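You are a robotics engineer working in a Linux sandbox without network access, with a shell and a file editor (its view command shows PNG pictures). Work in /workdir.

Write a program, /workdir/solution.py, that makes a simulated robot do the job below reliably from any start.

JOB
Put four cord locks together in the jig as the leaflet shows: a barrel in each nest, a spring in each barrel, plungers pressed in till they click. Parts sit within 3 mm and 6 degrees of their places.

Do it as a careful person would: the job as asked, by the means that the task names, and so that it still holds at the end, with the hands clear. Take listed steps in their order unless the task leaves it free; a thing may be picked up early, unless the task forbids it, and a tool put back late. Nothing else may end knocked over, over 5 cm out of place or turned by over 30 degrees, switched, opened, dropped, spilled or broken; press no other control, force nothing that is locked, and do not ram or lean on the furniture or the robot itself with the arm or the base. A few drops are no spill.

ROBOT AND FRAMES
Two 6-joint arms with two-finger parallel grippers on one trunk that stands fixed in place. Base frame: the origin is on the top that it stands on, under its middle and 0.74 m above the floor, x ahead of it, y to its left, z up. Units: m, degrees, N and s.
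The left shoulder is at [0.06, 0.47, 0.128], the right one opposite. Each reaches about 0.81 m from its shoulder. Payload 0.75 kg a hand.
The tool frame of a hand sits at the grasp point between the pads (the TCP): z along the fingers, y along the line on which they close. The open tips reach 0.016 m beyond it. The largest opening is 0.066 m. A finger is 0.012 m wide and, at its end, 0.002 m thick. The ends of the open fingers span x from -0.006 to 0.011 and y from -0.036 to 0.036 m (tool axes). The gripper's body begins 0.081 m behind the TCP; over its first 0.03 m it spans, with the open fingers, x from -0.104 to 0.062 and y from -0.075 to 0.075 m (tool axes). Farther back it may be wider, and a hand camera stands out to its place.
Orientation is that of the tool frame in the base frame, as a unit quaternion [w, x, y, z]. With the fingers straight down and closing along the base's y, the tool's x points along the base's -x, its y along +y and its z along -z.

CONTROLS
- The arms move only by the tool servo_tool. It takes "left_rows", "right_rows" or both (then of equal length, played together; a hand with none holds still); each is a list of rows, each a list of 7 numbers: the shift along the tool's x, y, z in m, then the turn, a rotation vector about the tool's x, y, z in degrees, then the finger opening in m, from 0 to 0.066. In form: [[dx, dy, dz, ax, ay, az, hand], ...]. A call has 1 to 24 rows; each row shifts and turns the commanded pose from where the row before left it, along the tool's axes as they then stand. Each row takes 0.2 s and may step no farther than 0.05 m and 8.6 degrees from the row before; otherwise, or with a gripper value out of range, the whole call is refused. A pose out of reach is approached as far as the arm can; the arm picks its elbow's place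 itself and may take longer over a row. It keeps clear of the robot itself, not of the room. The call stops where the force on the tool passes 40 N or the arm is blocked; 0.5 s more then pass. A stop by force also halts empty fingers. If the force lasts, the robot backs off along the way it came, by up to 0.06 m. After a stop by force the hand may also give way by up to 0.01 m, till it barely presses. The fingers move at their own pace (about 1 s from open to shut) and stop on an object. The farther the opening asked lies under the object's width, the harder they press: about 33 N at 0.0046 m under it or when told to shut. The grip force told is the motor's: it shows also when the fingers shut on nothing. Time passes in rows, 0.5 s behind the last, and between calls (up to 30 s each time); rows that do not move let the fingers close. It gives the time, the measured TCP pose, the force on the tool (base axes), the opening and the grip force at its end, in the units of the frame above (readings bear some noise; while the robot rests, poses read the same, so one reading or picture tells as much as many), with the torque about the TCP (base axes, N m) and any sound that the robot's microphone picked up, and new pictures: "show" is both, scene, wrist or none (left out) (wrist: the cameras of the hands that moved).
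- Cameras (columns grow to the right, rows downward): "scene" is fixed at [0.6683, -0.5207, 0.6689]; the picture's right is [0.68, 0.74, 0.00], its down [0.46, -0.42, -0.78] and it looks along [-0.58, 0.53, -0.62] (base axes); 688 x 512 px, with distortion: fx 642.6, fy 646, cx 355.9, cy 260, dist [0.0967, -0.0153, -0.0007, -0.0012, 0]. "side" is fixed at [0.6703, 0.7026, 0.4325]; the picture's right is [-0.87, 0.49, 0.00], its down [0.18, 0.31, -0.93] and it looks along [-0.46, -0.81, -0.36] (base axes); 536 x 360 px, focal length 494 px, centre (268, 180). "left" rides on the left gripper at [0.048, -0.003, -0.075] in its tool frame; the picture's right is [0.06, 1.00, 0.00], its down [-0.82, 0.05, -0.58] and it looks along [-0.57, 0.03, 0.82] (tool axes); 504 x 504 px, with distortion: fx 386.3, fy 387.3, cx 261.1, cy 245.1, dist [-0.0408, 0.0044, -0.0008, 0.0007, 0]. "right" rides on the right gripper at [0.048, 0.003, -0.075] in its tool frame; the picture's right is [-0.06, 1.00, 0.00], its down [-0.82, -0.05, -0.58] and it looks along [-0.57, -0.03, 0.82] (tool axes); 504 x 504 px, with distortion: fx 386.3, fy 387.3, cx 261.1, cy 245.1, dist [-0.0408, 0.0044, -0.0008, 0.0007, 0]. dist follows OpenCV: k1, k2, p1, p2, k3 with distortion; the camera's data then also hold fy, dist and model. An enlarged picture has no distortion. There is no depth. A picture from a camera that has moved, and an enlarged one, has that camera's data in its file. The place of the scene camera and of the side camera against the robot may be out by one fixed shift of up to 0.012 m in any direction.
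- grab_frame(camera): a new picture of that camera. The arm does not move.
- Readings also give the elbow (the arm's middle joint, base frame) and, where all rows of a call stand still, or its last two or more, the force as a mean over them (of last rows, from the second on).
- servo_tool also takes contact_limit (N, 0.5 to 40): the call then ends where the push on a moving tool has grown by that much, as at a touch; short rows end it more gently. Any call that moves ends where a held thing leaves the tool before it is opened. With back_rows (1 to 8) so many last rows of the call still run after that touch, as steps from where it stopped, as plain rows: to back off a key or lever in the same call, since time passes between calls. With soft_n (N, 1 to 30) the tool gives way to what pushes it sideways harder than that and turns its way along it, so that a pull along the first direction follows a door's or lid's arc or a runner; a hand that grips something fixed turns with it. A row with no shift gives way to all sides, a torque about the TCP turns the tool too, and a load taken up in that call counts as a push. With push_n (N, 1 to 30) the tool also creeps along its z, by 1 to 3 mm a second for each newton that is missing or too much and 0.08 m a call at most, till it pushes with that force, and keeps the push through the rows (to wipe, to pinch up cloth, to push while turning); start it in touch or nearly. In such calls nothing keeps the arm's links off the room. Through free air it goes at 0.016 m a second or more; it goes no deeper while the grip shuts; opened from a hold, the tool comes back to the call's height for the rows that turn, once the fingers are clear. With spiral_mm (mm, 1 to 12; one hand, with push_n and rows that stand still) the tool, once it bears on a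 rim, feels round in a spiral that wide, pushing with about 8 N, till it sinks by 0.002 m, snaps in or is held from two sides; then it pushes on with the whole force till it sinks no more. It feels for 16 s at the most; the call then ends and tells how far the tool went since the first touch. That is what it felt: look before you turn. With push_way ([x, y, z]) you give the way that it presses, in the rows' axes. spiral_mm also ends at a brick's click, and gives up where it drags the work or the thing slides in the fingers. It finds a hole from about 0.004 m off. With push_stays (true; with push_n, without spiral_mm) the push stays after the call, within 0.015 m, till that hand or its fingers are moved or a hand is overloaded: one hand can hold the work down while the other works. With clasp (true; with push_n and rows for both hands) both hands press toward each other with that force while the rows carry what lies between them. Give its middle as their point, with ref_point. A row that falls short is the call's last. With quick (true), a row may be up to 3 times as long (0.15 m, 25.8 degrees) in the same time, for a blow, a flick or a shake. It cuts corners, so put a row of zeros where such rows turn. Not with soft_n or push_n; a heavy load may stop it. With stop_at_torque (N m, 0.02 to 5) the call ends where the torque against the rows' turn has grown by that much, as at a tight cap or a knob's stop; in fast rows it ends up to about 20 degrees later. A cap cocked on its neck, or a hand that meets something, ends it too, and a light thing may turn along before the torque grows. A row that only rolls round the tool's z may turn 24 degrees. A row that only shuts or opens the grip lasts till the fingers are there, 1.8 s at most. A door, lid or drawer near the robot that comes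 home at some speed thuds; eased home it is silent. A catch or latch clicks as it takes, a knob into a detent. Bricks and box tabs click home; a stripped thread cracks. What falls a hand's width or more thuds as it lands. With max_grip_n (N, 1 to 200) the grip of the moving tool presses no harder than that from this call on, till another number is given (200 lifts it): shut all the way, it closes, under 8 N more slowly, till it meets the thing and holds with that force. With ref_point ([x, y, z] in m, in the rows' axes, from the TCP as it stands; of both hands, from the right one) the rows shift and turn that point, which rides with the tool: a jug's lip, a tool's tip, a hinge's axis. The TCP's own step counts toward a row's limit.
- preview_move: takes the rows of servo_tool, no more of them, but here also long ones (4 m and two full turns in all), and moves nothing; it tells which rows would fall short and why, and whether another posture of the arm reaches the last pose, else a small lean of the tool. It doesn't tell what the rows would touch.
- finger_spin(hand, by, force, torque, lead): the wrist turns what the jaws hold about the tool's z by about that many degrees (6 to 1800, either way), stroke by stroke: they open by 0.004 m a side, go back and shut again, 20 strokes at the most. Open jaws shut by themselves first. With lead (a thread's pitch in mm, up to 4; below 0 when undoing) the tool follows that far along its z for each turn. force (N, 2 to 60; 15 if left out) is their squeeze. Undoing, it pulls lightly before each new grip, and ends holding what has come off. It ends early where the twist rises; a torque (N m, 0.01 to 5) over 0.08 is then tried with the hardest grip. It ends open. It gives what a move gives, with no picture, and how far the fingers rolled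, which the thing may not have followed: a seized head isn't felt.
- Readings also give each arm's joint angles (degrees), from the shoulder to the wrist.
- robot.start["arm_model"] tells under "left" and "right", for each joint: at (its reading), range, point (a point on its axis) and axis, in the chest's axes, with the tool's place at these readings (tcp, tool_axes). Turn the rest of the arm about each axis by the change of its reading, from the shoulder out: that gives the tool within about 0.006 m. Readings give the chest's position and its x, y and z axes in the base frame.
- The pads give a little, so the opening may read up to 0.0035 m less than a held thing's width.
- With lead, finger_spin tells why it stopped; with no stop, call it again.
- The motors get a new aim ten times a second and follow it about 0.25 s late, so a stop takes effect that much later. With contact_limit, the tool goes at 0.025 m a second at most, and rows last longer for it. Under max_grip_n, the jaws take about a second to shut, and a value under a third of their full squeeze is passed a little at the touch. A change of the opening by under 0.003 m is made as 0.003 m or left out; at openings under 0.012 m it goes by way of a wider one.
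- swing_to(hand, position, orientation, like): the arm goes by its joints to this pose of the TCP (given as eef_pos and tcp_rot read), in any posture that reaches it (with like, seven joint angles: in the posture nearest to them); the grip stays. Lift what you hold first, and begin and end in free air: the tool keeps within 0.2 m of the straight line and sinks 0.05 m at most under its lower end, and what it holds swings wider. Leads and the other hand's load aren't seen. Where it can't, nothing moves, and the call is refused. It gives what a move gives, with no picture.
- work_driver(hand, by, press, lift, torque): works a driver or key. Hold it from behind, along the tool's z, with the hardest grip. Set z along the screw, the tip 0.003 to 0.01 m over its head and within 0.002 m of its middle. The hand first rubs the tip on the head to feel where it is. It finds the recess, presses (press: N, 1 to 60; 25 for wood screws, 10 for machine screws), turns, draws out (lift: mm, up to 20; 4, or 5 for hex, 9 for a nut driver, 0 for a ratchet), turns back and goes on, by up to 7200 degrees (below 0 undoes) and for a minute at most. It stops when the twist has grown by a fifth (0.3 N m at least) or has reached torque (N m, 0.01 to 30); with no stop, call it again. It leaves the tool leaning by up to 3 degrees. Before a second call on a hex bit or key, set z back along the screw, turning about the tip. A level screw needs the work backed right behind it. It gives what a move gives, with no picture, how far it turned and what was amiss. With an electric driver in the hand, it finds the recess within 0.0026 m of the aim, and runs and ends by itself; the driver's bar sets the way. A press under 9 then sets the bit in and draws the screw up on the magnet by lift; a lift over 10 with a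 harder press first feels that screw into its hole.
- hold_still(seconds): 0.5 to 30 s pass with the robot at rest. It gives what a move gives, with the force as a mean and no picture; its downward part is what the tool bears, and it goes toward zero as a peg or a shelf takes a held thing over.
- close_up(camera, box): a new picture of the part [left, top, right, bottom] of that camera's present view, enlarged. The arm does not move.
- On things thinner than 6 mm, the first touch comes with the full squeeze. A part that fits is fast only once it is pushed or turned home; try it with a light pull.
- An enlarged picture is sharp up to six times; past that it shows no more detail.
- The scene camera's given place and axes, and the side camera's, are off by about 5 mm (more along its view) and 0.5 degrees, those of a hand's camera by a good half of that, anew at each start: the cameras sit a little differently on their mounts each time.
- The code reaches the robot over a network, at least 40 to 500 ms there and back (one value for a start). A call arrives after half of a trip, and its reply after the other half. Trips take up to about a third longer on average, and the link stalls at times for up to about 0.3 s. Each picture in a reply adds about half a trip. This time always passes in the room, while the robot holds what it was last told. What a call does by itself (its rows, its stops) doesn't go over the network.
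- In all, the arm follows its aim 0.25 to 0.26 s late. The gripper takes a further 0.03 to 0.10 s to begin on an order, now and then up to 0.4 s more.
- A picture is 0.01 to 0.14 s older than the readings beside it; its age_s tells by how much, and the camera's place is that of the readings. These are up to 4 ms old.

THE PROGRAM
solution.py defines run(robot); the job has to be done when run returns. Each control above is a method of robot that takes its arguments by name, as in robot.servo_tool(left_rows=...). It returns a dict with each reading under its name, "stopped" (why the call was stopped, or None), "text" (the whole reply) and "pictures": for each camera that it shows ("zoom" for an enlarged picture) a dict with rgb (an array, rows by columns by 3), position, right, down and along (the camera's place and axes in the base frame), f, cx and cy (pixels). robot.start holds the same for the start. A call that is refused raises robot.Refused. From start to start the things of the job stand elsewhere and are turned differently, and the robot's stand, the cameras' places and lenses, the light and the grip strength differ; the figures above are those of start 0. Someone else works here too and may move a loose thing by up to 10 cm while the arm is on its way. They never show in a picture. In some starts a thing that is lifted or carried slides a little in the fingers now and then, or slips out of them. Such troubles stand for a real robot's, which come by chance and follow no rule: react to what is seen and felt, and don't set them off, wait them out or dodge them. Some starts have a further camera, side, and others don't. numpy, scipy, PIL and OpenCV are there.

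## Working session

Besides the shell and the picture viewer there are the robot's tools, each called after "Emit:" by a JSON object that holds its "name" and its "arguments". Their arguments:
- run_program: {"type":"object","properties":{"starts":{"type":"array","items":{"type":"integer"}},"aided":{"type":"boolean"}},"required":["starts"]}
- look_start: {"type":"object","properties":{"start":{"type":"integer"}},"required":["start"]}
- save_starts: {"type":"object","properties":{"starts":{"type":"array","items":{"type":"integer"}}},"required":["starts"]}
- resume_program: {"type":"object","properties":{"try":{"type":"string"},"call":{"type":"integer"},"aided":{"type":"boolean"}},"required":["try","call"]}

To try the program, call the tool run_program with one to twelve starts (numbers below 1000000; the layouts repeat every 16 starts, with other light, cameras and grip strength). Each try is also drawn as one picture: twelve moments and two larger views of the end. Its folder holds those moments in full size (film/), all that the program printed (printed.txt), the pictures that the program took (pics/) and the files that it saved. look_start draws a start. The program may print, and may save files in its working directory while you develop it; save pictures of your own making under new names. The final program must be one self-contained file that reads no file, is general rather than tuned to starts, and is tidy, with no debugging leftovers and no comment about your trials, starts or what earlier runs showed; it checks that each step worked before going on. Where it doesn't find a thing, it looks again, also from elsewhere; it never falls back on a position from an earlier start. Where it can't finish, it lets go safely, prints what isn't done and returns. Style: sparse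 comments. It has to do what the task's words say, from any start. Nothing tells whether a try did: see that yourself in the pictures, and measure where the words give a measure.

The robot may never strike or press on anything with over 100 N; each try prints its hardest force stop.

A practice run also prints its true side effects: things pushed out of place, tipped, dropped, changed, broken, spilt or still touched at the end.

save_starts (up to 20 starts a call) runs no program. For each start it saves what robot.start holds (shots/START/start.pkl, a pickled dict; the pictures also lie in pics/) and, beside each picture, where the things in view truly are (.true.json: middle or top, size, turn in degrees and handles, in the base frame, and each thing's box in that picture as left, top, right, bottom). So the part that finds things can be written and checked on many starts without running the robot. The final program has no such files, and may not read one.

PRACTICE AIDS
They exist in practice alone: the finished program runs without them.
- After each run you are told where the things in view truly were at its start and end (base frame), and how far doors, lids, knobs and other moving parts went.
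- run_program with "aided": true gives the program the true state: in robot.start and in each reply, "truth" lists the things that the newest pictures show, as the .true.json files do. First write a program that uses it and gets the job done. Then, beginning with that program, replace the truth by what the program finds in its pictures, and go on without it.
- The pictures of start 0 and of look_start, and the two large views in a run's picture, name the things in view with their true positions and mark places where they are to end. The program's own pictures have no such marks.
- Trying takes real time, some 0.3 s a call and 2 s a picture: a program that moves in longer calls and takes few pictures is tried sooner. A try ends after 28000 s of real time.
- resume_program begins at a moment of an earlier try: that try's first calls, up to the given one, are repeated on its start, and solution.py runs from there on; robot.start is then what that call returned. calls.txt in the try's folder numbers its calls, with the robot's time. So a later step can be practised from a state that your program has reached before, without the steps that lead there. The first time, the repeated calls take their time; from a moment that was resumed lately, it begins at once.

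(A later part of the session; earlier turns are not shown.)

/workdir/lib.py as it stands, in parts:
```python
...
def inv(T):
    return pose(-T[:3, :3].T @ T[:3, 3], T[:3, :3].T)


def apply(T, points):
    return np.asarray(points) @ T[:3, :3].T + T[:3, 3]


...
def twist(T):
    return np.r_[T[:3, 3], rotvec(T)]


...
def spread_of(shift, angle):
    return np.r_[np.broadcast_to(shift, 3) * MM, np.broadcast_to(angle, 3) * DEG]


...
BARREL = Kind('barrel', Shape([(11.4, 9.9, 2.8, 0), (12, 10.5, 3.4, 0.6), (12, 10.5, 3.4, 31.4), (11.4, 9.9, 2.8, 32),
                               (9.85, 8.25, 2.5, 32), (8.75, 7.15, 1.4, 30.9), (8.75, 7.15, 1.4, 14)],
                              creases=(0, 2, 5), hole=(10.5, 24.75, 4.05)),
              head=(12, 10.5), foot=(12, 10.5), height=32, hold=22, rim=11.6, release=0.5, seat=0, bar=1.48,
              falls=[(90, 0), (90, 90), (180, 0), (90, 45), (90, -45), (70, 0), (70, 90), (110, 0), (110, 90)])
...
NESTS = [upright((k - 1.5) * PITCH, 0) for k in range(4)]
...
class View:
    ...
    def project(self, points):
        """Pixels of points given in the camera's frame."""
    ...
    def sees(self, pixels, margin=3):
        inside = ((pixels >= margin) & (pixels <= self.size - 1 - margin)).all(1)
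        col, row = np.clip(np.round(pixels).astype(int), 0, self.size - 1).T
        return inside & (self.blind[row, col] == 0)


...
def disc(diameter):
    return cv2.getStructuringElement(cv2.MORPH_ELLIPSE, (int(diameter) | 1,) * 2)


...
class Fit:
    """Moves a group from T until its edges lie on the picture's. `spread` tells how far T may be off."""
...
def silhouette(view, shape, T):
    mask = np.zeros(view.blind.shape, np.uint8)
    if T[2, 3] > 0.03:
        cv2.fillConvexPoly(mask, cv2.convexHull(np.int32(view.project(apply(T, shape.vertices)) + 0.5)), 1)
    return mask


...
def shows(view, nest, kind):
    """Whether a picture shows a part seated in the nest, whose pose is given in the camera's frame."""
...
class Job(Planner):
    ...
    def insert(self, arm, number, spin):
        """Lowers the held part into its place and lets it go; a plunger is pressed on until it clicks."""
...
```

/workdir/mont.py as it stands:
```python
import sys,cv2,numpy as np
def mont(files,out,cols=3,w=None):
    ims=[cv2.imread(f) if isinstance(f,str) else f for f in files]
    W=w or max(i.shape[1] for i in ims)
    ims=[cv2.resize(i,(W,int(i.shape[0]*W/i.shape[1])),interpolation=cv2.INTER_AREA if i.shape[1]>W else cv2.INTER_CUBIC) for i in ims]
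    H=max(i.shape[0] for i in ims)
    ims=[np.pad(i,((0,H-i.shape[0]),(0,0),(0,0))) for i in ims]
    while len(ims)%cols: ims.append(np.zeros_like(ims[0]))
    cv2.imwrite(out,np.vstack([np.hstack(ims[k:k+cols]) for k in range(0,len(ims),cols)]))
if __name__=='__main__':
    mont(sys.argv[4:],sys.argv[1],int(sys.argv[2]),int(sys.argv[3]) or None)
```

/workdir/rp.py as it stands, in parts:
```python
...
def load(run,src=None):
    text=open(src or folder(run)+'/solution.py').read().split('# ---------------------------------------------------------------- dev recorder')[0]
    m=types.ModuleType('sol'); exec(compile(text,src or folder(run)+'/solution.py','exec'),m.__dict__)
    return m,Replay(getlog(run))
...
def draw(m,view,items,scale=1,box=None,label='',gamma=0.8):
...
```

View /workdir/tmp/o.png

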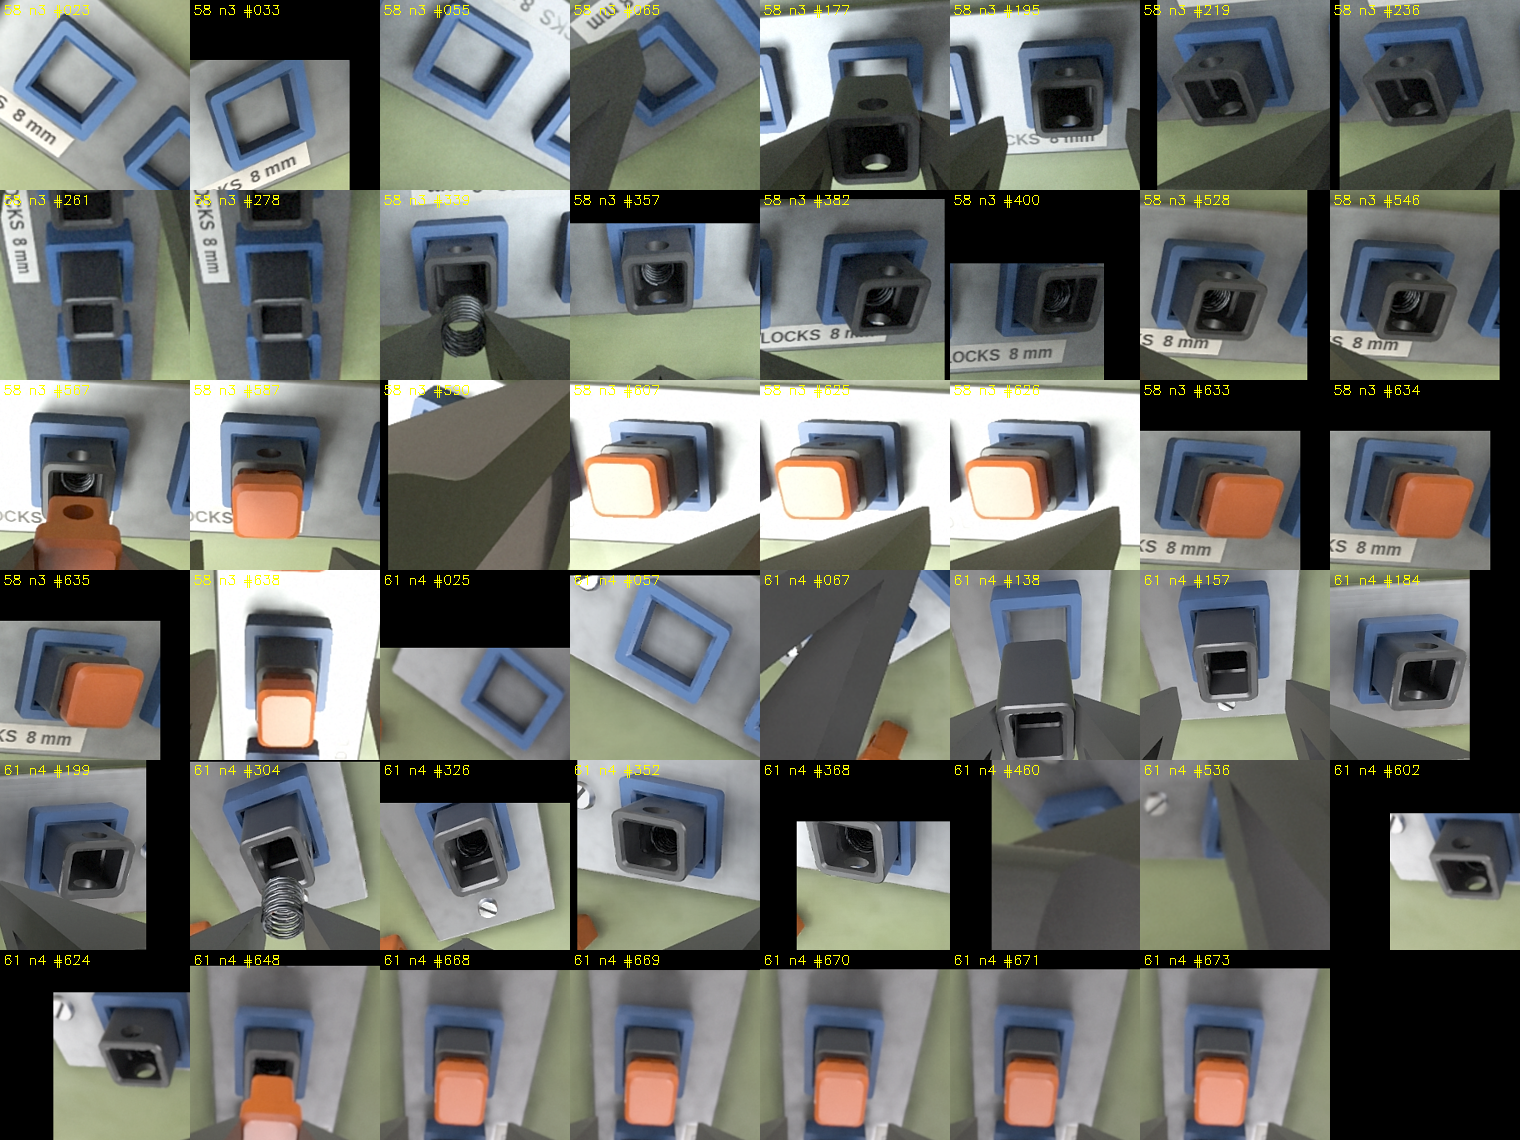

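```bash
cd /workdir && cat src/h_job.py
```

```text
# ---------------------------------------------------------------- the bench

def spot_jig(view):
    """First guesses at the jig's pose in the camera: four blue patches in a row at the nests' pitch."""
    red, green, blue = np.moveaxis(view.tone, 2, 0)
    blueness = np.minimum(blue - red, 2.5 * (blue - green)) * (view.blind == 0)
    # Glare makes the nests pale.
    for least in (0.3, 0.2, 0.12, 0.06):
        mask = cv2.morphologyEx((blueness > least).astype(np.uint8), cv2.MORPH_CLOSE, np.ones((3, 3)))
        boxes = cv2.connectedComponentsWithStats(mask)[2][1:]
        boxes = boxes[(boxes[:, 4] > 80) & (boxes[:, 2:4].max(1) < 120)]
        if len(boxes) < 4:
            continue
        spots = view.on_plane(boxes[:, :2] + boxes[:, 2:4] / 2, PLATE + NEST_DEPTH / 2)
        for a, b in itertools.combinations(spots, 2):
            scale = 3 * PITCH / norm(b - a)
            if 0.8 < scale < 1.25 and all(norm(spots - (a + (b - a) * k / 3)).min() < 10 * MM for k in (1, 2)):
                T = inv(view.pose) @ upright(*(a + b)[:2] / 2, PLATE, np.arctan2(*(b - a)[1::-1]))
                yield pose(T[:3, 3] * scale, T[:3, :3])


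def coil(view, nest, place):
    """How clearly a picture shows the top turn of a spring at a place in a nest, as a bright ring."""
    ring, top = about('z', np.arange(40) * 9 * DEG)[:, :, 0] * MM, UP * (SPRING.height - 1.3 * MM)
    points = apply(place, top + 5.6 * ring)
    ring = ring[~BARREL.shape.hides(points, inv(nest)[:3, 3]) & view.sees(view.project(apply(nest, points)))]
    if len(ring) < 16:
        return 0
    centres = top + np.array([(x, y, 0) for x in range(-6, 7) for y in range(-6, 7)]) * MM / 3
    inner, wire, outer = (sample(view.tone, view.project(apply(nest @ place, (centres[:, None] + radius * ring).reshape(-1, 3)))
                                 .reshape(len(centres), -1, 2)).mean(2) for radius in (4.7, 5.6, 6.5))
    return np.median(wire - (inner + outer) / 2, axis=1).max()


def wedged(view, nest):
    """To which side along the jig (1, -1 or 0) a spring leans that has caught on the ledge beside its pocket."""
    clear = {side: coil(view, nest, pose(UP * 24 * MM, about('y', side * 28 * DEG)) @ pose(-SPRING.middle)) for side in (1, -1)}
    side = max(clear, key=clear.get)
    note('   wedge', side, clear[side])
    # Seen aslant, the barrel's rim can pass for a faint ring.
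    least = 0.18 if unit(inv(nest)[:3, 3] - UP * 0.02)[2] > np.cos(20 * DEG) else 0.35
    return side * (clear[side] > max(least, 1.3 * coil(view, nest, pose(UP * SPRING.seat))))


def shows(view, nest, kind):
    """Whether a picture shows a part seated in the nest, whose pose is given in the camera's frame."""
    if kind is SPRING:
        note('   ring', coil(view, nest, pose(UP * kind.seat)))
        return coil(view, nest, pose(UP * kind.seat)) > 0.115
    around = [(NEST, nest)] + [(BARREL.shape, nest)] * (kind is PLUNGER)
    fit = Fit(view, [(kind.shape, np.eye(4))], nest @ pose(UP * kind.seat), spread_of(1, 1), around)
    note('   seated', kind.name, fit.support, fit.count)
    if fit.count < 60 or fit.support < 0.38:
        return False
    body, hue = silhouette(view, kind.shape, fit.T), view.tone[..., 0] - view.tone[..., 2]
    inside = (cv2.erode(body, disc(5)) > 0) & (view.blind == 0)
    if kind is PLUNGER:
        return np.mean(hue[inside] > 0.25) > 0.33
    # A barrel hides the far side of the nest's blue rim.
    pixels = view.project(apply(nest, np.concatenate(np.linspace(RIM, np.roll(RIM, 1, axis=0), 15))))
    col, row = np.round(pixels[view.sees(pixels)]).astype(int).T
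    hidden, free = (-hue[row, col][where[row, col]] for where in (inside, cv2.dilate(body, disc(5)) == 0))
    return fit.support > 0.52 and min(len(hidden), len(free)) > 4 and np.median(hidden) < 0.5 * np.median(free)


class Bench:
    """What is known of the jig and the parts, and how to find out more."""

    def __init__(self, robot):
        self.robot, self.calibration, self.room = robot, Calibration(), Room()
        self.arms = [Arm(robot, name, self.calibration) for name in ('left', 'right')]
        self.jig_known = False
        self.parts = []
        self.filled = [[] for _ in NESTS]
        self.view, self.first_views, self.random = None, [], np.random.default_rng(0)

    # ------------------------------------------------------------ getting about

    def posts(self, skip=None):
        """The jig, what is in it and the loose parts as upright cylinders, but for one part or one nest's content."""
        if not self.jig_known:
            return []
        jig = self.calibration.jig()
        posts = [(*apply(jig, (x, 0, 0))[:2], 0.038, PLATE) for x in np.linspace(-1, 1, 6) * (PLATE_HALF[0] - 0.024)]
        for number, nest in enumerate(NESTS):
            x, y = (jig @ nest)[:2, 3]
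            posts.append((x, y, 0.021, PLATE + NEST_DEPTH))
            if number != skip:
                posts += [(x, y, 0.015, PLATE + kind.seat + kind.height) for kind in self.filled[number]]
        return posts + [part.post() for part in self.parts if part is not skip]

    def points(self, arm):
        points = hand_points(max(arm.opening, arm.grip))
        if arm.load:
            points = np.r_[points, np.c_[apply(arm.hold, arm.load.corners[:, :3]), arm.load.corners[:, 3]]]
        return points

    def go(self, arm, q):
        for _ in range(4):
            try:
                return arm.travel(self.room.route(arm, q, self.points(arm), self.posts()))
            except Barred:
                if np.abs(arm.barred[-1] - q).max() < 3 * DEG:
                    break
        raise Trouble('the %s arm cannot get there' % arm.name)

    def park(self, arm):
        self.go(arm, arm.joints(pose((0.36, 0.44 * arm.side, 0.32), DOWN)))
        arm.parked = True

    def use(self, arm):
        """Only one arm is over the table at a time."""
        for other in self.arms:
            if other is not arm and not other.parked:
                self.park(other)
        arm.parked = False
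        return arm

    def wake(self, arm):
        """Up from the first pose, and to the side."""
        toward = (arm.tool()[:3, 3] - arm.chain.shoulder)[:2]
        x, y = arm.chain.shoulder[:2] + unit(toward) * np.clip(norm(toward), 0.33, 0.4)
        arm.swing(arm.joints(pose((x, np.clip(y, -0.44, 0.44), 0.32), arm.tool()[:3, :3])))
        self.park(arm)

    def look_at(self, arm, aim, distance, yaws, row=-0.3):
        """Looks from the best clear pose that shows a point above the fingers, from about this distance."""
        yaw, tilt, far = np.array(list(itertools.product(yaws, np.array([0, -15, 15, 30, 45]) * DEG, (1, 1.2, 1.5, 2)))).T
        spots = apply(arm.mount, unit(np.array([0, row, 1])) * distance * far[:, None])
        turns = about('z', yaw) @ DOWN @ about('y', -tilt)
        qs = arm.joints(np.array([pose(aim - R @ spot, R) for R, spot in zip(turns, spots)]))
        room = self.room.clearance(arm, qs, self.points(arm), self.posts())
        cost = np.abs(tilt) / (15 * DEG) + 8 * far + np.abs((qs - arm.q) / arm.PACE).max(1) / 15 \
            + np.maximum(20 * MM - room, 0) / (5 * MM) + 100 * (room < 3 * MM)
        if room[cost.argmin()] < 3 * MM:
            return self.explore(arm, aim[:2], 0.1)
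        self.go(arm, qs[cost.argmin()])
        return self.look(arm)

    def look(self, arm):
        self.view = arm.look()
        return self.view

    def in_hand(self, arm):
        return [(arm.load.shape, inv(arm.mount) @ arm.hold)] if arm.load else []

    def explore(self, arm, centre, width, heights=(0.2, 0.32)):
        """Looks from the clear spot that shows most of what has been seen least around the centre."""
        dx, dy, spin = self.random.uniform(-0.5, 0.5, 3) * (0.08, 0.08, 45)
        poses = np.array([pose((x + dx, arm.side * y + dy, z), about('z', (yaw + spin) * DEG) @ DOWN @ about('y', tilt * DEG))
                          for x in np.arange(-0.04, 0.4, 0.08) for y in np.arange(0.02, 0.4, 0.08) for z in heights
                          for yaw in range(0, 360, 45) for tilt in (-20, 0, 20)])
        qs = arm.joints(poses)
        points = np.r_[self.points(arm), self.room.OPEN_HAND]
        clear = np.concatenate([self.room.clearance(arm, some, points, self.posts()) for some in np.split(qs, 10)]) > 15 * MM
        if not clear.any():
            raise Trouble('no clear place to look from')
        cells = self.room.cells[::4, ::4].reshape(-1, 3)
        worth = np.exp(-(norm(cells[:, :2] - centre) / width) ** 4) * 0.3 ** self.room.looks[::4, ::4].ravel() \
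            * np.where(self.room.depth(cells) < 0.03, 1, 0.3)
        cells, worth = cells[worth > 0.01 * worth.max()], worth[worth > 0.01 * worth.max()]
        view = copy.copy(self.view or self.look(arm))
        view.mask_fingers(inv(arm.mount), arm.opening if arm.load else WIDE)
        gains = [self.room.shown(view, T @ arm.mount, cells) @ worth / (60 + np.abs((q - arm.q) / arm.PACE).max())
                 for T, q in zip(poses[clear], qs[clear])]
        self.go(arm, qs[clear][np.argmax(gains)])
        if not arm.load and arm.grip < WIDE:
            arm.set_fingers(WIDE)
        return self.look(arm)

    # ------------------------------------------------------------ the jig

    def jig_group(self):
        return [(NEST, nest) for nest in NESTS] + [(kind.shape, shifted(nest, UP * kind.seat))
                                                   for nest, kinds in zip(NESTS, self.filled)
                                                   for kind in kinds if kind is not SPRING]

    def see_jig(self, arm, view):
        """Fits the jig in a picture and refines the calibration by it."""
        calibration, group, spread, others = self.calibration, self.jig_group(), spread_of(10, 3), self.in_hand(arm)

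        def expected(state):
            return inv(arm.tool(state) @ arm.mount) @ calibration.jig(state)

        def in_sight(T):
            return view.sees(view.project(apply(T, [nest[:3, 3] for nest in NESTS]))).sum()

        fit = search(view, group, [expected(calibration.state)], spread, others, 30) if arm.sightings > 2 else None
        if not fit or fit.support < 0.72:
            seeds = [expected(state) for state in calibration.guesses(30)] if self.jig_known else []
            # Until the arm is known, a part of the row could be taken for another.
            if not arm.sightings:
                seeds = [T for T in seeds + list(spot_jig(view)) if in_sight(T) == 4]
            fit = search(view, group, seeds, spread, others, radius=40, keep=6)
        note('   jig', arm.name, arm.sightings, fit and fit.support, fit and fit.count, sum(map(len, self.filled)))
        # A soft camera shows every edge less clearly, so the bar follows its best picture.
        bar = 0.68 if not arm.sightings else (0.55 if arm.sightings > 2 else 0.75) * arm.clearest
        if not fit or fit.support < bar or fit.count < 90 or lean_of(view.pose @ fit.T) > 15 * DEG \
                or (not arm.sightings and in_sight(fit.T) < 4):
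            return None
        seen = view.pose @ fit.T
        if not self.jig_known:
            calibration.state[-3:], self.jig_known = (*seen[:2, 3], yaw_of(seen)), True
        elif seen[:3, 0] @ calibration.jig()[:3, 0] < 0:
            fit = Fit(view, group, fit.T @ upright(0, 0, 0, np.pi), spread, reaches=(2,))
        noise = 2 * fit.cov + np.diag(spread_of(0.5, 0.2) ** 2)
        if not calibration.update(lambda state: twist(inv(expected(state)) @ fit.T), noise):
            return None
        arm.sightings, arm.clearest = arm.sightings + 1, max(arm.clearest, fit.support)
        view.pose = arm.tool() @ arm.mount
        return fit

    def draw_map(self):
        """Maps the top afresh from the first pictures, as each new one tells better where they were taken."""
        self.room.erase()
        for nest, along in itertools.product(NESTS, (-0.02, 0.02)):
            self.room.clear(self.calibration.jig() @ nest @ upright(along, 0), 0.045)
        for arm, read, view in self.first_views:
            view.pose = arm.tool(read=read) @ arm.mount
            self.room.add(view)

    def calibrate(self, arm):
        """Finds the jig from high up, then looks at it from closer by and from several sides."""
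        def learn(view):
            self.room.looks += self.room.shown(view, view.pose, self.room.cells)
            if self.see_jig(arm, view) or arm.sightings > 3:
                self.first_views.append((arm, arm.read, view.slim()))
                self.draw_map()

        self.use(arm)
        for attempt in range(8):
            jig = self.calibration.jig()
            if not self.jig_known:
                learn(self.explore(arm, (0.15, 0), 0.1 + 0.04 * attempt, heights=(0.32,)))
            elif not arm.sightings:
                learn(self.look_at(arm, jig[:3, 3], 0.34, yaw_of(jig) + (25 * attempt + np.array([90, 270])) * DEG))
        if not arm.sightings:
            raise Trouble('the jig was not found')
        for distance, along, turned in ((0.26, 0, 0), (0.19, 0.03, 35), (0.17, -0.03, -30)):
            jig = self.calibration.jig()
            across = yaw_of(jig) + (turned + np.array([90, 270])) * DEG
            if turned:
                learn(self.explore(arm, jig[:2, 3], 0.2))
            learn(self.look_at(arm, apply(jig, (along, 0, 0)), distance, across))
        if arm.sightings < 3:
            raise Trouble('the %s camera does not see the jig well' % arm.name)
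        self.room.looks[:] = 0

    # ------------------------------------------------------------ the parts

    def see_parts(self, arm, view, fallen=None):
        """Brings the list of loose parts and the map up to date by a picture."""
        self.room.looks += self.room.shown(view, view.pose, self.room.cells)
        self.room.add(view)
        jig = inv(view.pose) @ self.calibration.jig()
        taken = np.zeros_like(view.blind)
        for shape, T in [(shape, jig @ place) for shape, place in self.jig_group()] + self.in_hand(arm):
            taken |= silhouette(view, shape, T)
        table = view.table[1]
        found = find_parts(view, table, self.calibration.jig(), cv2.dilate(taken, disc(7)), self.parts, fallen)
        for old in list(self.parts):
            T = inv(view.pose) @ old.T
            if 0.05 < T[2, 3] < old.distance + 0.1 and view.sees(view.project(apply(T, old.kind.shape.vertices))).all() \
                    and table[silhouette(view, old.kind.shape, T) > 0].mean() > 0.9 \
                    and stands_out(view, table, old.kind, T) < 0.25:
                self.parts.remove(old)
        for part in found:
            same = [old for old in self.parts
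                    if norm(old.middle[:2] - part.middle[:2]) < 0.9 * (old.kind.head[1] + part.kind.head[1]) + 2 * MM]
            for old in same:
                if old.kind is part.kind:
                    old.sightings = part.sightings = old.sightings + 1
            if all(part.distance < old.distance + 0.04 if part.kind is old.kind else part.score > old.score for old in same):
                self.parts = [old for old in self.parts if old not in same] + [part]
                self.room.clear(pose(part.middle), 0.026)
        return found

    def survey(self, arm, centre, width, fallen=None):
        view = self.explore(self.use(arm), centre, width)
        self.see_jig(arm, view)
        self.see_parts(arm, view, fallen)
```

```bash
cd /workdir && cat src/i_work.py
```

```text
# ---------------------------------------------------------------- planning

@functools.cache
def grasps(kind, standing):
    """Ways to hold a part: the tool's pose in the part's frame, the held spot, the gap, the gap a quarter turn on,
    and how often the part has to be set down before it stands."""
    options, pad = [], PAD if standing else PAD + 2 * MM * UP
    tilts = np.array([0, 8, 16, 24, 32, 40, 46, 52, 70, 90, 110, 128, 140, 160, 180])
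    for heading, tilt in itertools.product(np.arange(0, 360, 15 if kind.round else 90) * DEG, np.unique([tilts, -tilts])):
        half, height = (kind.head, kind.hold) if abs(tilt) < 100 else (kind.foot, kind.height - kind.hold)
        R = about('z', heading) @ DOWN @ about('y', tilt * DEG)
        widths = 2 * (half[::-1] if abs(np.cos(heading)) > 0.5 else half)
        # On the table the hand can lean by 52 degrees to its camera's side and by 40 to the other.
        stops = 1 + (not -52 <= tilt <= 40) + (not -140 <= tilt <= 128)
        options.append((pose(UP * height - R @ pad, R), UP * height, *widths, stops))
    for heading, end in itertools.product([] if standing or kind.round else np.arange(0, 360, 15) * DEG, (1, -1)):
        R = about('z', heading) @ turn((end * np.pi / 2, 0, 0))
        options.append((pose(kind.middle - R @ pad, R), kind.middle, kind.height, kind.height, 2))
    return [np.array(column) for column in zip(*options)]


def withdrawn(tools, distance):
    return shifted(tools, -tools[..., :3, 2] * distance)


class Plan:
    """How to take a part: the arm, the part's pose and one of its grasps."""

    def __init__(self, cost, arm=None, part=None, T=None, grasp=None, spot=None, width=None, other=None):
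        self.cost, self.arm, self.part, self.T = cost, arm, part, T
        self.grasp, self.spot, self.width, self.other = grasp, spot, width, other


class Planner(Bench):
    """Weighs the ways to take a part, to put it in and to set it down for a better grip."""
    HOVER, SLACK, DETOUR = 50 * MM, 12 * MM, 8

    def effort(self, arm, tools, width, skip, load=None):
        """What it costs to work at each tool pose; endless where there is no room. On the table the hand comes
        along its fingers and leaves with the load's corners; at a nest it comes from straight above."""
        cost = np.full(len(tools), np.inf)
        some = (tilt_of(tools) < (35 if load is None else 56) * DEG) & (np.abs(tools[:, 2, 1]) < 0.15)
        if not some.any():
            return cost
        tools, hand, posts, room, elbow = tools[some], hand_points(width + self.SLACK), self.posts(skip), [], []
        for lift in (0, 0.015, 0.03, self.HOVER):
            qs = arm.joints(shifted(tools, UP * lift) if load is None else withdrawn(tools, lift))
            points = hand if load is None or not lift else \
                np.concatenate([np.broadcast_to(hand, (len(qs), *hand.shape)), load[some]], axis=1)
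            room.append(self.room.clearance(arm, qs, points, posts))
            elbow.append(qs[:, 2])
        room, stretch = np.min(room, axis=0), np.maximum(60 * DEG - np.min(elbow, axis=0), 0)
        cost[some] = np.where(room > 0, 6 * np.clip(1 - room / (6 * MM), 0, 1) ** 2, np.inf) \
            + (tilt_of(tools) / (18 * DEG)) ** 2 + (stretch / (10 * DEG)) ** 2
        return cost

    @staticmethod
    def corners(kind, holds):
        points = carried(holds, kind.corners)
        return np.concatenate([points, np.full((*points.shape[:2], 1), MM)], axis=2)

    def to_nest(self, arm, kind, tools, width, number):
        """Turns of the part about the nest's axis, and for each the cost of putting it in with each grasp."""
        nest = self.calibration.jig() @ NESTS[number]
        spins = [upright(0, 0, 0, yaw) for yaw in np.arange(0, 360, 90 if kind.round else 180) * DEG]
        costs = []
        for spin in spins:
            at = shifted(nest @ spin, UP * kind.release) @ tools
            across, hidden = 1 - (at[:, :3, 1] @ nest[:3, 0]) ** 2, np.maximum(at[:, 2, 0], 0)
            costs.append(self.effort(arm, at, width, number) + 1.5 * across + 4 * hidden)
        return spins, np.array(costs)

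    def plan(self, part, number, arms, haste=1 / 30):
        best, (*options, stops) = Plan(np.inf), grasps(part.kind, part.standing)
        sunk = max(-apply(part.T, part.kind.shape.vertices)[:, 2].min(), 0)
        # Either end of a spring may be its top.
        ways = [part.T] + [part.T @ pose(2 * SPRING.middle, DOWN)] * (part.kind is SPRING and not part.standing)
        for arm, width, T in itertools.product(arms, np.unique(options[2]), ways):
            cost = np.full(len(options[0]), np.inf)
            some = np.flatnonzero(options[2] == width)
            held = options[0][some]
            cost[some] = self.effort(arm, shifted(T, UP * sunk) @ held, width, part,
                                     self.corners(part.kind, np.linalg.inv(held)))
            some = np.flatnonzero(cost < best.cost)
            if len(some):
                held = options[0][some]
                detour = self.DETOUR * (2 * stops[some] - 1)
                cost[some] += np.minimum(self.to_nest(arm, part.kind, held, width, number)[1].min(0), detour) \
                    + haste * np.abs((arm.joints(T @ held) - arm.q) / arm.PACE).max(1)
                if cost.min() < best.cost:
                    best = Plan(cost.min(), arm, part, T, *(column[cost.argmin()] for column in options))
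        return best

    def resting_place(self, arm, number):
        """The pose on the open table in which the held part is best left to be taken anew."""
        kind, spots = arm.load, self.room.cells[::4, ::4].reshape(-1, 3)
        free = np.min([-self.room.depth(spots)] + [norm(spots[:, :2] - post[:2]) - post[2]
                                                   for post in self.room.TRUNK + self.posts()], axis=0)
        awkward = ((norm(spots[:, :2] - arm.chain.shoulder[:2]) - 0.37) / 0.06) ** 2 \
            + (np.maximum(0.09 - free, 0) / 0.02) ** 2 + norm(spots - arm.tool()[:3, 3]) / 0.15
        spots = spots[np.argsort(np.where(free > 0.035, awkward, np.inf))[:min(np.sum(free > 0.035), 40):4]]
        options = []
        for rest, spin in itertools.product(kind.rests[:4] if len(spots) else [], (0, 90, 180, 270)):
            if kind.round or spin % 180 == 0:
                squared = upright(0, 0, 0, spin * DEG - kind.round * yaw_of(inv(arm.hold) @ pose(rotation=DOWN)))
                places = np.array([upright(x, y, 0, yaw * DEG) @ rest @ squared
                                   for x, y, _ in spots for yaw in range(0, 360, 30)])
                costs = self.effort(arm, places @ inv(arm.hold), arm.width, None,
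                                    self.corners(kind, np.broadcast_to(arm.hold, places.shape)))
                options += [(costs[k], places[k]) for k in np.argsort(costs)[:12:3] if costs[k] < np.inf]
        if not options:
            raise Trouble('no room to set the %s down' % kind.name)
        costs = [cost + min(self.plan(Part(kind, place, 0), number, self.arms).cost, 99) for cost, place in options]
        return options[np.argmin(costs)][1]


# ---------------------------------------------------------------- the job

class Job(Planner):
    SQUEEZE = 1.25 * MM

    def __init__(self, robot):
        super().__init__(robot)
        self.dropped, self.last_seen, self.misses, self.ventures, self.clicked = False, None, 0, 0, set()

    def busy(self):
        return self.use(min(self.arms, key=lambda arm: arm.parked))

    def clicks(self):
        return sum(arm.clicks for arm in self.arms)

    # ------------------------------------------------------------ taking

    def approach(self, plan, number):
        """Hovers over the part until a close look agrees with the plan."""
        arm, kind = plan.arm, plan.part.kind
        self.use(arm)
        for _ in range(4):
            old = plan.part
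            if abs(arm.grip - plan.width - self.SLACK) > MM:
                arm.set_fingers(plan.width + self.SLACK)
            self.go(arm, arm.joints(withdrawn(plan.T @ plan.grasp, self.HOVER)))
            near = [part for part in self.see_parts(arm, self.look(arm), (self.dropped or not old.standing) and kind)
                    if part.kind is kind and norm(part.middle - old.middle) < 0.025]
            if not near:
                self.parts = [part for part in self.parts if part is not old]
                self.forget(old.middle)
                raise Trouble('the %s is not where it was seen' % kind.name)
            plan = self.plan(min(near, key=lambda part: norm(part.middle - old.middle)), number, [arm], haste=1 / 4)
            if not plan.arm:
                raise Trouble('no room to take the %s' % kind.name)
            gap = twist(inv(withdrawn(plan.T @ plan.grasp, self.HOVER)) @ arm.tool())
            if norm(gap[:3]) < 15 * MM and norm(gap[3:]) < 20 * DEG:
                return plan
        raise Trouble('the hand did not get over the %s' % kind.name)

    def pick(self, plan):
        arm, part, kind = plan.arm, plan.part, plan.part.kind
        tool = plan.T @ plan.grasp
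        if abs(arm.grip - plan.width - self.SLACK) > MM:
            arm.set_fingers(plan.width + self.SLACK)
        arm.way_out = withdrawn(tool, self.HOVER)
        arm.line(withdrawn(tool, 33 * MM))
        if arm.lower(tool, -tool[:3, 2], step=4 * MM) > 2 * MM:
            arm.barred.append(arm.joints(tool))
            raise Trouble('the fingers did not get down round the %s' % kind.name)
        arm.relax()
        hold = inv(arm.tool()) @ plan.T
        arm.set_fingers(0)
        note('grip', kind.name, arm.name, arm.opening, plan.width, tilt_of(tool) / DEG, twist(hold @ plan.grasp) / spread_of(1, 1))
        width = min(plan.width, plan.other, key=lambda width: abs(width - self.SQUEEZE - arm.opening))
        if abs(width - self.SQUEEZE - arm.opening) > 1.6 * MM:
            arm.set_fingers(plan.width + self.SLACK)
            self.dropped = True
            raise Trouble('the grip missed the %s' % kind.name)
        self.parts = [other for other in self.parts if other is not part]
        # The fingers square the part up; their gap tells whether it was seen a quarter turn off.
        planned = inv(plan.grasp) @ upright(0, 0, 0, 0 if width == plan.width else np.pi / 2)
        arm.load, arm.width, self.misses = kind, width, 0
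        arm.hold = shifted(planned, (apply(hold, plan.spot) - apply(planned, plan.spot)) * (1, 0, 1))
        arm.back_out()

    @staticmethod
    def check_grip(arm):
        if arm.opening < arm.width - 4 * MM:
            raise Trouble('the %s has left the hand' % arm.load.name)

    def see_load(self, arm, view):
        """Finds how the part sits between the fingers: as last known, unless it has clearly slid."""
        self.check_grip(arm)
        down = -arm.tool()[2, :3]
        pad = inv(arm.mount) @ pose(PAD, about('y', np.arctan2(down[0], down[2])))
        group = [(arm.load.shape, inv(arm.mount @ pad) @ arm.hold)]
        # A coil's outline tells its distance poorly, so a spring is taken to slide only downward.
        level = 0.15 if arm.load is SPRING else 1.5
        kept = Fit(view, group, pad, spread_of((level, 0.7, 1), (0.7, 0.8, 0.7)))
        slid = [search(view, group, [pad @ pose((0, 0, slide * MM), about('y', tilt * DEG)) for slide in (-2, 2, 6)],
                       spread_of((2 * level, 0.7, 4), (1, 12 if tilt else 1, 1)), radius=30, keep=2, prior=pad)
                for tilt in range(-24, 25, 6)]

        def worth(fit):
            moved = twist(inv(pad) @ fit.T)
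            return fit.evidence() + 0.3 * (fit is kept) - 0.2 * norm(moved[:3]) / MM - 0.1 * abs(moved[4]) / DEG

        fit = max([kept, *filter(None, slid)], key=worth)
        note('   load', kept.support, fit.support, twist(inv(pad) @ fit.T) / spread_of(1, 1))
        if fit.support < 0.4:
            raise Trouble('the %s is not seen in the hand' % arm.load.name)
        arm.hold = arm.mount @ fit.T @ group[0][1]

    def let_go(self, arm):
        arm.load = None
        arm.set_fingers(arm.width + self.SLACK)

    def set_down(self, arm, number):
        kind, place = arm.load, self.resting_place(arm, number)
        note('set down', kind.name, place[:3, 3] / MM, lean_of(place) / DEG)
        self.go(arm, arm.joints(withdrawn(place @ inv(arm.hold), self.HOVER)))
        view = self.look(arm)
        try:
            self.see_load(arm, view)
        except Trouble:
            self.dropped = True
        self.see_parts(arm, view)
        if any(norm(part.middle[:2] - place[:2, 3]) < 0.04 for part in self.parts):
            raise Trouble('the place for the %s is taken' % kind.name)
        tool = place @ inv(arm.hold)
        arm.way_out = withdrawn(tool, self.HOVER)
        arm.line(shifted(tool, UP * 14 * MM))
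        arm.lower(shifted(tool, UP * -5 * MM), touch=11 * MM, step=2 * MM, give=3 * MM)
        self.parts.append(Part(kind, shifted(arm.tool() @ arm.hold, UP * (tool - arm.tool())[2, 3]), 0.2))
        arm.relax()
        self.let_go(arm)
        arm.back_out()

    # ------------------------------------------------------------ putting in

    def see_nest(self, arm, view, number):
        fit = self.see_jig(arm, view)
        if not fit:
            raise Trouble('the jig is not seen')
        return view.pose @ fit.T @ NESTS[number]

    def insert(self, arm, number, spin):
        """Lowers the held part into its place and lets it go; a plunger is pressed on until it clicks."""
        kind, nest, clicks = arm.load, self.calibration.jig() @ NESTS[number], arm.clicks

        def at(height):
            return shifted(nest @ spin, UP * height) @ inv(arm.hold)

        self.go(arm, arm.joints(at(kind.rim + 18 * MM)))
        for _ in range(3):
            view = self.look(arm)
            self.see_load(arm, view)
            nest = self.see_nest(arm, view, number)
            gap = twist(inv(at(kind.rim + 16 * MM)) @ arm.tool())
            if norm(gap[3:]) > 12 * DEG:
                raise Trouble('the %s has turned in the hand' % kind.name)
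            arm.line(at(kind.rim + 11 * MM))
            if norm(gap[:3]) < 8 * MM and norm(gap[3:]) < 4 * DEG:
                break
        # The fingertips must stay above the rim, or they would jam in it as they open.
        tips = apply(at(0), hand_points(arm.width)[:, :3])[:, 2].min() - nest[2, 3]
        release = max(kind.release, kind.rim + 2.5 * MM - tips)
        if release > kind.rim - 3.5 * MM:
            self.misses = np.inf
            raise Trouble('the %s sits too deep in the hand' % kind.name)
        arm.way_out = at(kind.rim + 18 * MM)
        height = release + arm.lower(at(release), touch=kind.rim - release + MM)
        note('insert', kind.name, arm.name, number, height / MM, release / MM, (height + tips - kind.rim) / MM, tilt_of(arm.tool()) / DEG, arm.q[2] / DEG)
        if height > max(kind.rim - 3.5 * MM, release + MM):
            raise Trouble('the %s did not go in' % kind.name)
        if kind is PLUNGER and arm.clicks == clicks:
            arm.lower(at(kind.seat - 10 * MM), touch=1, step=3 * MM, give=45 * MM)
            note('pressed', arm.clicks - clicks)
        self.check_grip(arm)
        arm.relax()
        if kind is SPRING:
            arm.centre(at(release), nest[:3, 0])
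        self.let_go(arm)
        if kind is SPRING:
            arm.set_fingers(0)
            if arm.opening > arm.width / 2:
                arm.load, arm.hold = kind, inv(arm.tool()) @ shifted(nest @ spin, UP * height)
                raise Trouble('the spring has not dropped')
        self.filled[number].append(kind)
        arm.back_out()

    def point_at(self, arm, number, headings):
        """Brings the shut fingertips over a nest. Returns the tool's pose that would put them on the nest's floor."""
        options = np.array([pose(rotation=about('z', heading * DEG) @ DOWN @ about('y', tilt * DEG)) @ pose(-TIP)
                            for heading in headings for tilt in (0, 10, -10, 20, -20)])
        spins, costs = self.to_nest(arm, PLUNGER, shifted(options, UP * PLUNGER.height), 0, number)
        spin, option = np.unravel_index(costs.argmin(), costs.shape)
        tool = spins[spin] @ options[option]
        arm.set_fingers(0)
        self.go(arm, arm.joints(shifted(self.calibration.jig() @ NESTS[number] @ tool, UP * 77 * MM)))
        tool = self.see_nest(arm, self.look(arm), number) @ tool
        arm.way_out = shifted(tool, UP * 77 * MM)
        return tool

    def press(self, arm, number):
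        """Presses a plunger with the shut fingertips."""
        tool = shifted(self.point_at(arm, number, (0, 90)), UP * (PLUNGER.seat + PLUNGER.height))
        arm.line(shifted(tool, UP * 18 * MM))
        arm.lower(shifted(tool, UP * -10 * MM), touch=18 * MM, step=3 * MM, give=45 * MM)
        arm.relax()
        arm.back_out()

    def stroke(self, arm, number, side):
        """Strokes the top of a wedged spring toward its foot, which lets it drop in."""
        tool = shifted(self.point_at(arm, number, (90,)), UP * (BARREL.height + self.random.uniform(-0.8, 0.5) * MM))
        way = side * self.calibration.jig()[:3, 0]
        arm.line(shifted(tool, (4.5 * way + 12 * UP) * MM))
        arm.lower(shifted(tool, 4.5 * way * MM), touch=3 * MM, give=2 * MM)
        for along in np.arange(3, -10, -1.5) * MM:
            arm.line(shifted(tool, along * way), free=False)
        arm.line(shifted(arm.tool(), UP * 12 * MM), free=False)
        arm.back_out()

    def seated(self, number, kind):
        """Whether a look from above shows a part in its place; a wedged spring is helped there first."""
        arm, caught = self.busy(), False
        nest, heading = self.calibration.jig() @ NESTS[number], yaw_of(arm.tool() @ pose(rotation=DOWN))
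        for turned, distance in ((0, 0.13), (90, 0.15), (self.random.uniform(20, 160), 0.17), (0, 0.15)):
            view = self.look(arm) if kind is not SPRING and distance < 0.15 else \
                self.look_at(arm, apply(nest, UP * 0.02), distance, heading + np.array([turned, -turned]) * DEG, -0.5)
            fit = self.see_jig(arm, view)
            place = (fit.T if fit else inv(view.pose) @ self.calibration.jig()) @ NESTS[number]
            side = kind is SPRING and wedged(view, place)
            if side:
                caught = True
                self.stroke(arm, number, side)
            elif shows(view, place, kind):
                return True
        if caught:
            raise Trouble('the spring is wedged in nest %d' % (number + 1))
        return False

    def confirm(self, number):
        """Strikes off what the nest does not show."""
        kinds = self.filled[number]
        while kinds and not self.seated(number, kinds[-1]):
            note('GONE', kinds[-1].name, number)
            kinds.pop()
            self.clicked.discard(number)
            self.dropped = True
            self.forget((self.calibration.jig() @ NESTS[number])[:3, 3])

    # ------------------------------------------------------------ the whole

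    def forget(self, spot):
        """A part is missed here, so the table round it needs another look."""
        self.last_seen = spot[:2]
        self.room.looks[norm(self.room.cells[..., :2] - spot[:2]) < 0.25] = 0

    def hunt(self, kind, attempt):
        """Looks anew at the parts that cannot be got at, and for others, first round the spot where one went missing."""
        known = [part for part in self.parts if part.kind is kind]
        for part in self.parts:
            part.distance, part.score = part.distance + 0.03, part.score - 0.1
        for part in known:
            arm = self.use(self.arms[int(part.middle[1] < 0)])
            view = self.look_at(arm, part.middle, 0.26, self.random.uniform(0, 2 * np.pi, 3))
            self.see_parts(arm, view, (self.dropped or not part.standing) and kind)
            if part.sightings > 2 and attempt > 1 and self.ventures < 7:
                self.room.widen(part.middle)
                self.ventures += 1
        if len(known) >= sum(kind not in kinds for kinds in self.filled) and attempt % 4 < 3:
            return
        if self.last_seen is not None and attempt % 4 < 3:
            places = [(self.arms[int(self.last_seen[1] < 0)], self.last_seen, 0.1 + 0.03 * attempt)]
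        else:
            places = [(arm, (0.13, 0.2 * arm.side), 0.24 + 0.05 * (attempt % 4))
                      for arm in sorted(self.arms, key=lambda arm: arm.parked)]
        for (arm, centre, width), _ in itertools.product(places, range(3)):
            self.room.looks *= 0.92
            self.survey(arm, centre, width, (self.dropped or attempt > 2) and kind)
            if sum(part.kind is kind for part in self.parts) > len(known):
                return

    def recover(self):
        for arm in self.arms:
            if arm.load and not arm.parked:
                arm.set_fingers(0)
                if arm.opening < arm.width - 4 * MM:
                    note('lost', arm.load.name)
                    arm.load, self.dropped = None, True
                    self.forget(arm.tool()[:3, 3])
            arm.back_out()
            if arm.astray:
                arm.swing(arm.q)

    def step(self, kind, number, attempt):
        """One go at a nest: takes a part unless one is held, and puts it in or sets it down to take it better."""
        if not any(arm.load for arm in self.arms):
            plans = [self.plan(part, number, self.arms) for part in self.parts if part.kind is kind]
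            note('fill', kind.name, number, np.array([plan.cost for plan in plans]))
            plan = min(plans + [Plan(np.inf)], key=lambda plan: plan.cost)
            if not plan.arm:
                return self.hunt(kind, attempt)
            self.pick(self.approach(plan, number))
        arm = next(arm for arm in self.arms if arm.load)
        spins, costs = self.to_nest(arm, kind, inv(arm.hold)[None], arm.width, number)
        self.misses += 1
        if self.misses > 3 or costs.min() > self.DETOUR + 1 + attempt:
            self.set_down(arm, number)
            if self.misses > 3:
                self.confirm(number)
        else:
            self.insert(arm, number, spins[costs.argmin()])

    def fill(self, kind, number):
        kinds, clicks, failed = self.filled[number], self.clicks(), False
        for attempt in range(24):
            if len(kinds) < KINDS.index(kind):
                return
            try:
                if failed:
                    self.recover()
                # A part that got away may have fallen into its place.
                if kind not in kinds and not self.busy().load and (failed and self.dropped or attempt % 6 == 5):
                    kinds += [kind] * self.seated(number, kind)
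                failed = False
                if kind not in kinds:
                    self.step(kind, number, attempt)
                if kind in kinds:
                    for _ in range(2):
                        if kind is PLUNGER and self.clicks() == clicks:
                            self.press(self.busy(), number)
                    if kind is PLUNGER and self.clicks() > clicks:
                        self.clicked.add(number)
                    if all(kind in others for others in self.filled):
                        self.dropped, self.last_seen = False, None
                    return self.confirm(number)
            except Trouble as trouble:
                note('TROUBLE', trouble)
                failed = True
        raise Trouble('no %s could be put into nest %d' % (kind.name, number + 1))

    def insist(self, action, *arguments):
        for attempt in range(3):
            try:
                self.recover()
                return action(*arguments)
            except Trouble as trouble:
                note('TROUBLE', trouble)
                if attempt == 2:
                    raise

    def missing(self):
        return [(kind, number) for kind in KINDS for number, kinds in enumerate(self.filled) if kind not in kinds]

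    def work(self):
        for arm in self.arms:
            self.insist(self.wake, arm)
        waiting = list(self.arms)
        for arm in self.arms * 3:
            if arm in waiting:
                with contextlib.suppress(Trouble):
                    self.recover()
                    self.calibrate(arm)
                    waiting.remove(arm)
        if waiting:
            raise Trouble('the %s camera does not find the jig' % waiting[0].name)
        for arm, _ in itertools.product(self.arms[::-1], range(4)):
            self.insist(self.survey, arm, (0.13, 0.2 * arm.side), 0.24)
        for _ in range(20):
            kind = self.missing()[0][0]
            supply = np.mean([part.middle for part in self.parts if part.kind is kind] or [UP], axis=0)
            self.fill(kind, max((number for other, number in self.missing() if other is kind),
                                key=lambda number: norm((self.calibration.jig() @ NESTS[number])[:3, 3] - supply)))
            for number in [] if self.missing() else range(len(NESTS)):
                self.insist(self.confirm, number)
            if not self.missing():
                return
        raise Trouble('the parts do not stay in')

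    def withdraw(self, arm):
        """Puts down what is still held and takes the hand clear."""
        if arm.load:
            self.set_down(arm, 0)
        if not arm.parked:
            self.park(arm)


def note(*words):
    with open('notes.txt', 'a') as file, np.printoptions(precision=2, suppress=True):
        print(*[round(float(w), 4) if isinstance(w, float) else w for w in words], file=file)


def run(robot):
    job = Job(robot)
    for action, *arguments in [(job.work,)] + [(job.insist, job.withdraw, arm) for arm in job.arms]:
        try:
            action(*arguments)
        except Exception as trouble:
            print('Stopped:', trouble)
    missing = ['the %s in nest %d' % (kind.name, number + 1) for kind, number in job.missing()]
    missing += ['the click in nest %d' % (number + 1) for number, kinds in enumerate(job.filled)
                if PLUNGER in kinds and number not in job.clicked]
    print('Not done: ' + ', '.join(missing) if missing else 'All four cord locks are put together.')
```

```bash
cd /workdir && cat tmp/collect4.py tmp/b25.py; grep -n -B14 -A3 GONE runs/036_start8/notes.txt | cut -c1-200
```

```text
"""every see_jig call: picture, expected pose, accepted fit, what is believed and truly filled"""
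from rp import *
import sys,os
for run in sys.argv[1:]:
    m,robot=load(run); m.note=lambda *a:None
    S=[]; G={}
    def bj(s,arm,view):
        G['exp']=m.inv(arm.tool()@arm.mount)@s.calibration.jig(); G['sight']=arm.sightings
        G['seeds']=[m.inv(arm.tool(st)@arm.mount)@s.calibration.jig(st) for st in s.calibration.guesses(30)]
    def sj(r,s,arm,view):
        f=sys._getframe(2)
        S.append(dict(run=run,n=robot.n,arm=arm.name,pic=robot.log[robot.n][2]['pictures'][arm.name],final=view.pose.copy(),blind=np.packbits(view.blind),T=None if r is None else r.T.copy(),
                      sup=r and r.support,exp=G['exp'],seeds=G['seeds'],sight=G['sight'],number=f.f_locals.get('number'),kind=getattr(f.f_locals.get('kind'),'name',None),
                      filled=[[k.name for k in f] for f in s.filled],truth=things(robot.last),load=arm.load and (arm.load.name,m.inv(arm.mount)@arm.hold),by=f.f_code.co_name,jig=s.calibration.jig()))
        if any(len(a)<len(b) for a,b in zip(S[-1]['filled'],S[max(len(S)-2,0)]['filled'])): S.pop(); raise End('struck off')
    hook(m.Bench,'see_jig',before=bj,after=sj)
    try: play(m,robot)
    except Exception as e: print('ERR',e)
    print(run,len(S),robot.n,len(robot.log),flush=True); pickle.dump(S,open(f'tmp/vs4/{run}.pkl','wb'))
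from rp import *
sys.path.insert(0,'tmp'); from jfit import *
ims=[]
for d in pickle.load(open('tmp/vs4/035_start1025.pkl','rb')):
    if d['by']=='seated' and d['kind']=='barrel' and d['T'] is not None:
        v=mk(d); T=d['T']@m.NESTS[d['number']]
        f=m.Fit(v,[(m.BARREL.shape,np.eye(4))],T,m.spread_of(1,1),[(m.NEST,T)])
        ims.append(draw(m,v,[([(m.BARREL.shape,np.eye(4))],f.T,[(m.NEST,T)])],3,'auto','%d n%d %.2f %s'%(d['n'],d['number'],f.support,m.shows(v,T,m.BARREL))))
mont(ims,'tmp/o.png',4,380)
104-   lower 6.0 0.9 [-0.32 -0.41] 0.2294 [ 0.  -1.7  6.1]
105-   lower 4.0 1.4 [-0.16 -0.09] 0.4892 [ 0.2 -2.4  7.2]
106-   lower 3.5 3.4 [0.05 0.04] 0.4845 [ 1.5 -0.8 11.4]
107-   lower 3.4 5.8 [-0.03 -0.28] 0.3242 [-0.7  6.9  7.3]
108-   lower 3.4 8.3 [-0.05 -0.3 ] 0.2287 [-0.7  1.2 13.9]
109-insert barrel left 2 3.9498 0.5 9.9644 22.5345 110.947
110-   jig left 16 0.7179 595 3
111-   seated barrel 0.7247 136
112-   jig left 17 0.6818 703 3
113-   seated barrel 0.7661 153
114-   jig left 18 0.7218 557 3
115-   seated barrel 0.6898 130
116-   jig left 19 0.7325 402 3
117-   seated barrel 0.673 142
118:GONE barrel 2
119-fill barrel 3 []
120-   jig left 20 0.6845 522 2
121-   jig left 21 0.7177 424 2
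```

```bash
cd /workdir && ./py tmp/collect4.py 036_start8 && cat > tmp/b8.py <<'EOF'
from rp import *
sys.path.insert(0,'tmp'); from jfit import *
ims=[]
def rim(view,nest,fit):
    kind=m.BARREL
    body, hue = m.silhouette(view, kind.shape, fit.T), view.tone[..., 0] - view.tone[..., 2]
    inside = (cv2.erode(body, m.disc(5)) > 0) & (view.blind == 0)
    pixels = view.project(m.apply(nest, np.concatenate(np.linspace(m.RIM, np.roll(m.RIM, 1, axis=0), 15))))
    col, row = np.round(pixels[view.sees(pixels)]).astype(int).T
    hidden, free = (-hue[row, col][where[row, col]] for where in (inside, cv2.dilate(body, m.disc(5)) == 0))
    return len(hidden),len(free),np.round(np.median(hidden),2),np.round(np.median(free),2)
for d in pickle.load(open('tmp/vs4/036_start8.pkl','rb')):
    if d['by']=='seated' and d['kind']=='barrel' and d['T'] is not None:
        v=mk(d); T=d['T']@m.NESTS[d['number']]
        f=m.Fit(v,[(m.BARREL.shape,np.eye(4))],T,m.spread_of(1,1),[(m.NEST,T)])
        print(d['n'],d['number'],round(f.support,2),rim(v,T,f),m.twist(m.inv(T)@f.T)/m.spread_of(1,1))
        ims.append(draw(m,v,[([(m.BARREL.shape,np.eye(4))],f.T,[(m.NEST,T)])],3,'auto','%d n%d %.2f %s'%(d['n'],d['number'],f.support,m.shows(v,T,m.BARREL))))
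print([t for t in d['truth'] if 'barrel' in str(t)])
mont(ims,'tmp/o.png',3,420)
EOF
./py tmp/b8.py
```

```text
END struck off
036_start8 31 237 746
123 0 0.72 (12, 32, np.float32(-0.03), np.float32(0.6)) [ 0.03 -0.02 -0.01  0.01 -0.12  0.41]
162 1 0.68 (21, 38, np.float32(0.01), np.float32(0.67)) [ 0.36  0.15 -0.9  -0.08 -0.35  0.12]
224 2 0.72 (0, 49, np.float32(nan), np.float32(0.42)) [ 0.03  0.02  0.39  0.03 -0.12  0.1 ]
227 2 0.77 (1, 31, np.float32(0.07), np.float32(0.62)) [-0.01  0.28 -0.83  0.5   0.17 -0.06]
230 2 0.69 (0, 37, np.float32(nan), np.float32(0.64)) [ 0.12  0.22 -0.12  0.17 -0.14  0.32]
233 2 0.67 (0, 49, np.float32(nan), np.float32(0.45)) [ 0.13  0.09 -0.08  0.13 -0.13  0.1 ]
[{'name': 'cord lock barrel', 'centre': [0.124, 0.068, 0.026], 'size': [0.024, 0.021, 0.032], 'yaw': 90.0, 'tilt': 0, 'foot_top_z': [0.01, 0.042]}, {'name': 'cord lock barrel', 'centre': [0.124, 0.012, 0.026], 'size': [0.024, 0.021, 0.032], 'yaw': 90.0, 'tilt': 0, 'foot_top_z': [0.01, 0.042]}, {'name': 'cord lock barrel', 'centre': [0.134, 0.342, 0.016], 'size': [0.024, 0.021, 0.032], 'yaw': -96.0, 'tilt': 0, 'foot_top_z': [0.0, 0.032]}, {'name': 'cord lock barrel', 'centre': [0.124, -0.044, 0.026], 'size': [0.024, 0.021, 0.032], 'yaw': 91.0, 'tilt': 0, 'foot_top_z': [0.01, 0.042]}]
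numpy/_core/fromnumeric.py:3860: RuntimeWarning: Mean of empty slice.
  return _methods._mean(a, axis=axis, dtype=dtype,
numpy/_core/_methods.py:144: RuntimeWarning: invalid value encountered in divide
  ret = ret.dtype.type(ret / rcount)
```

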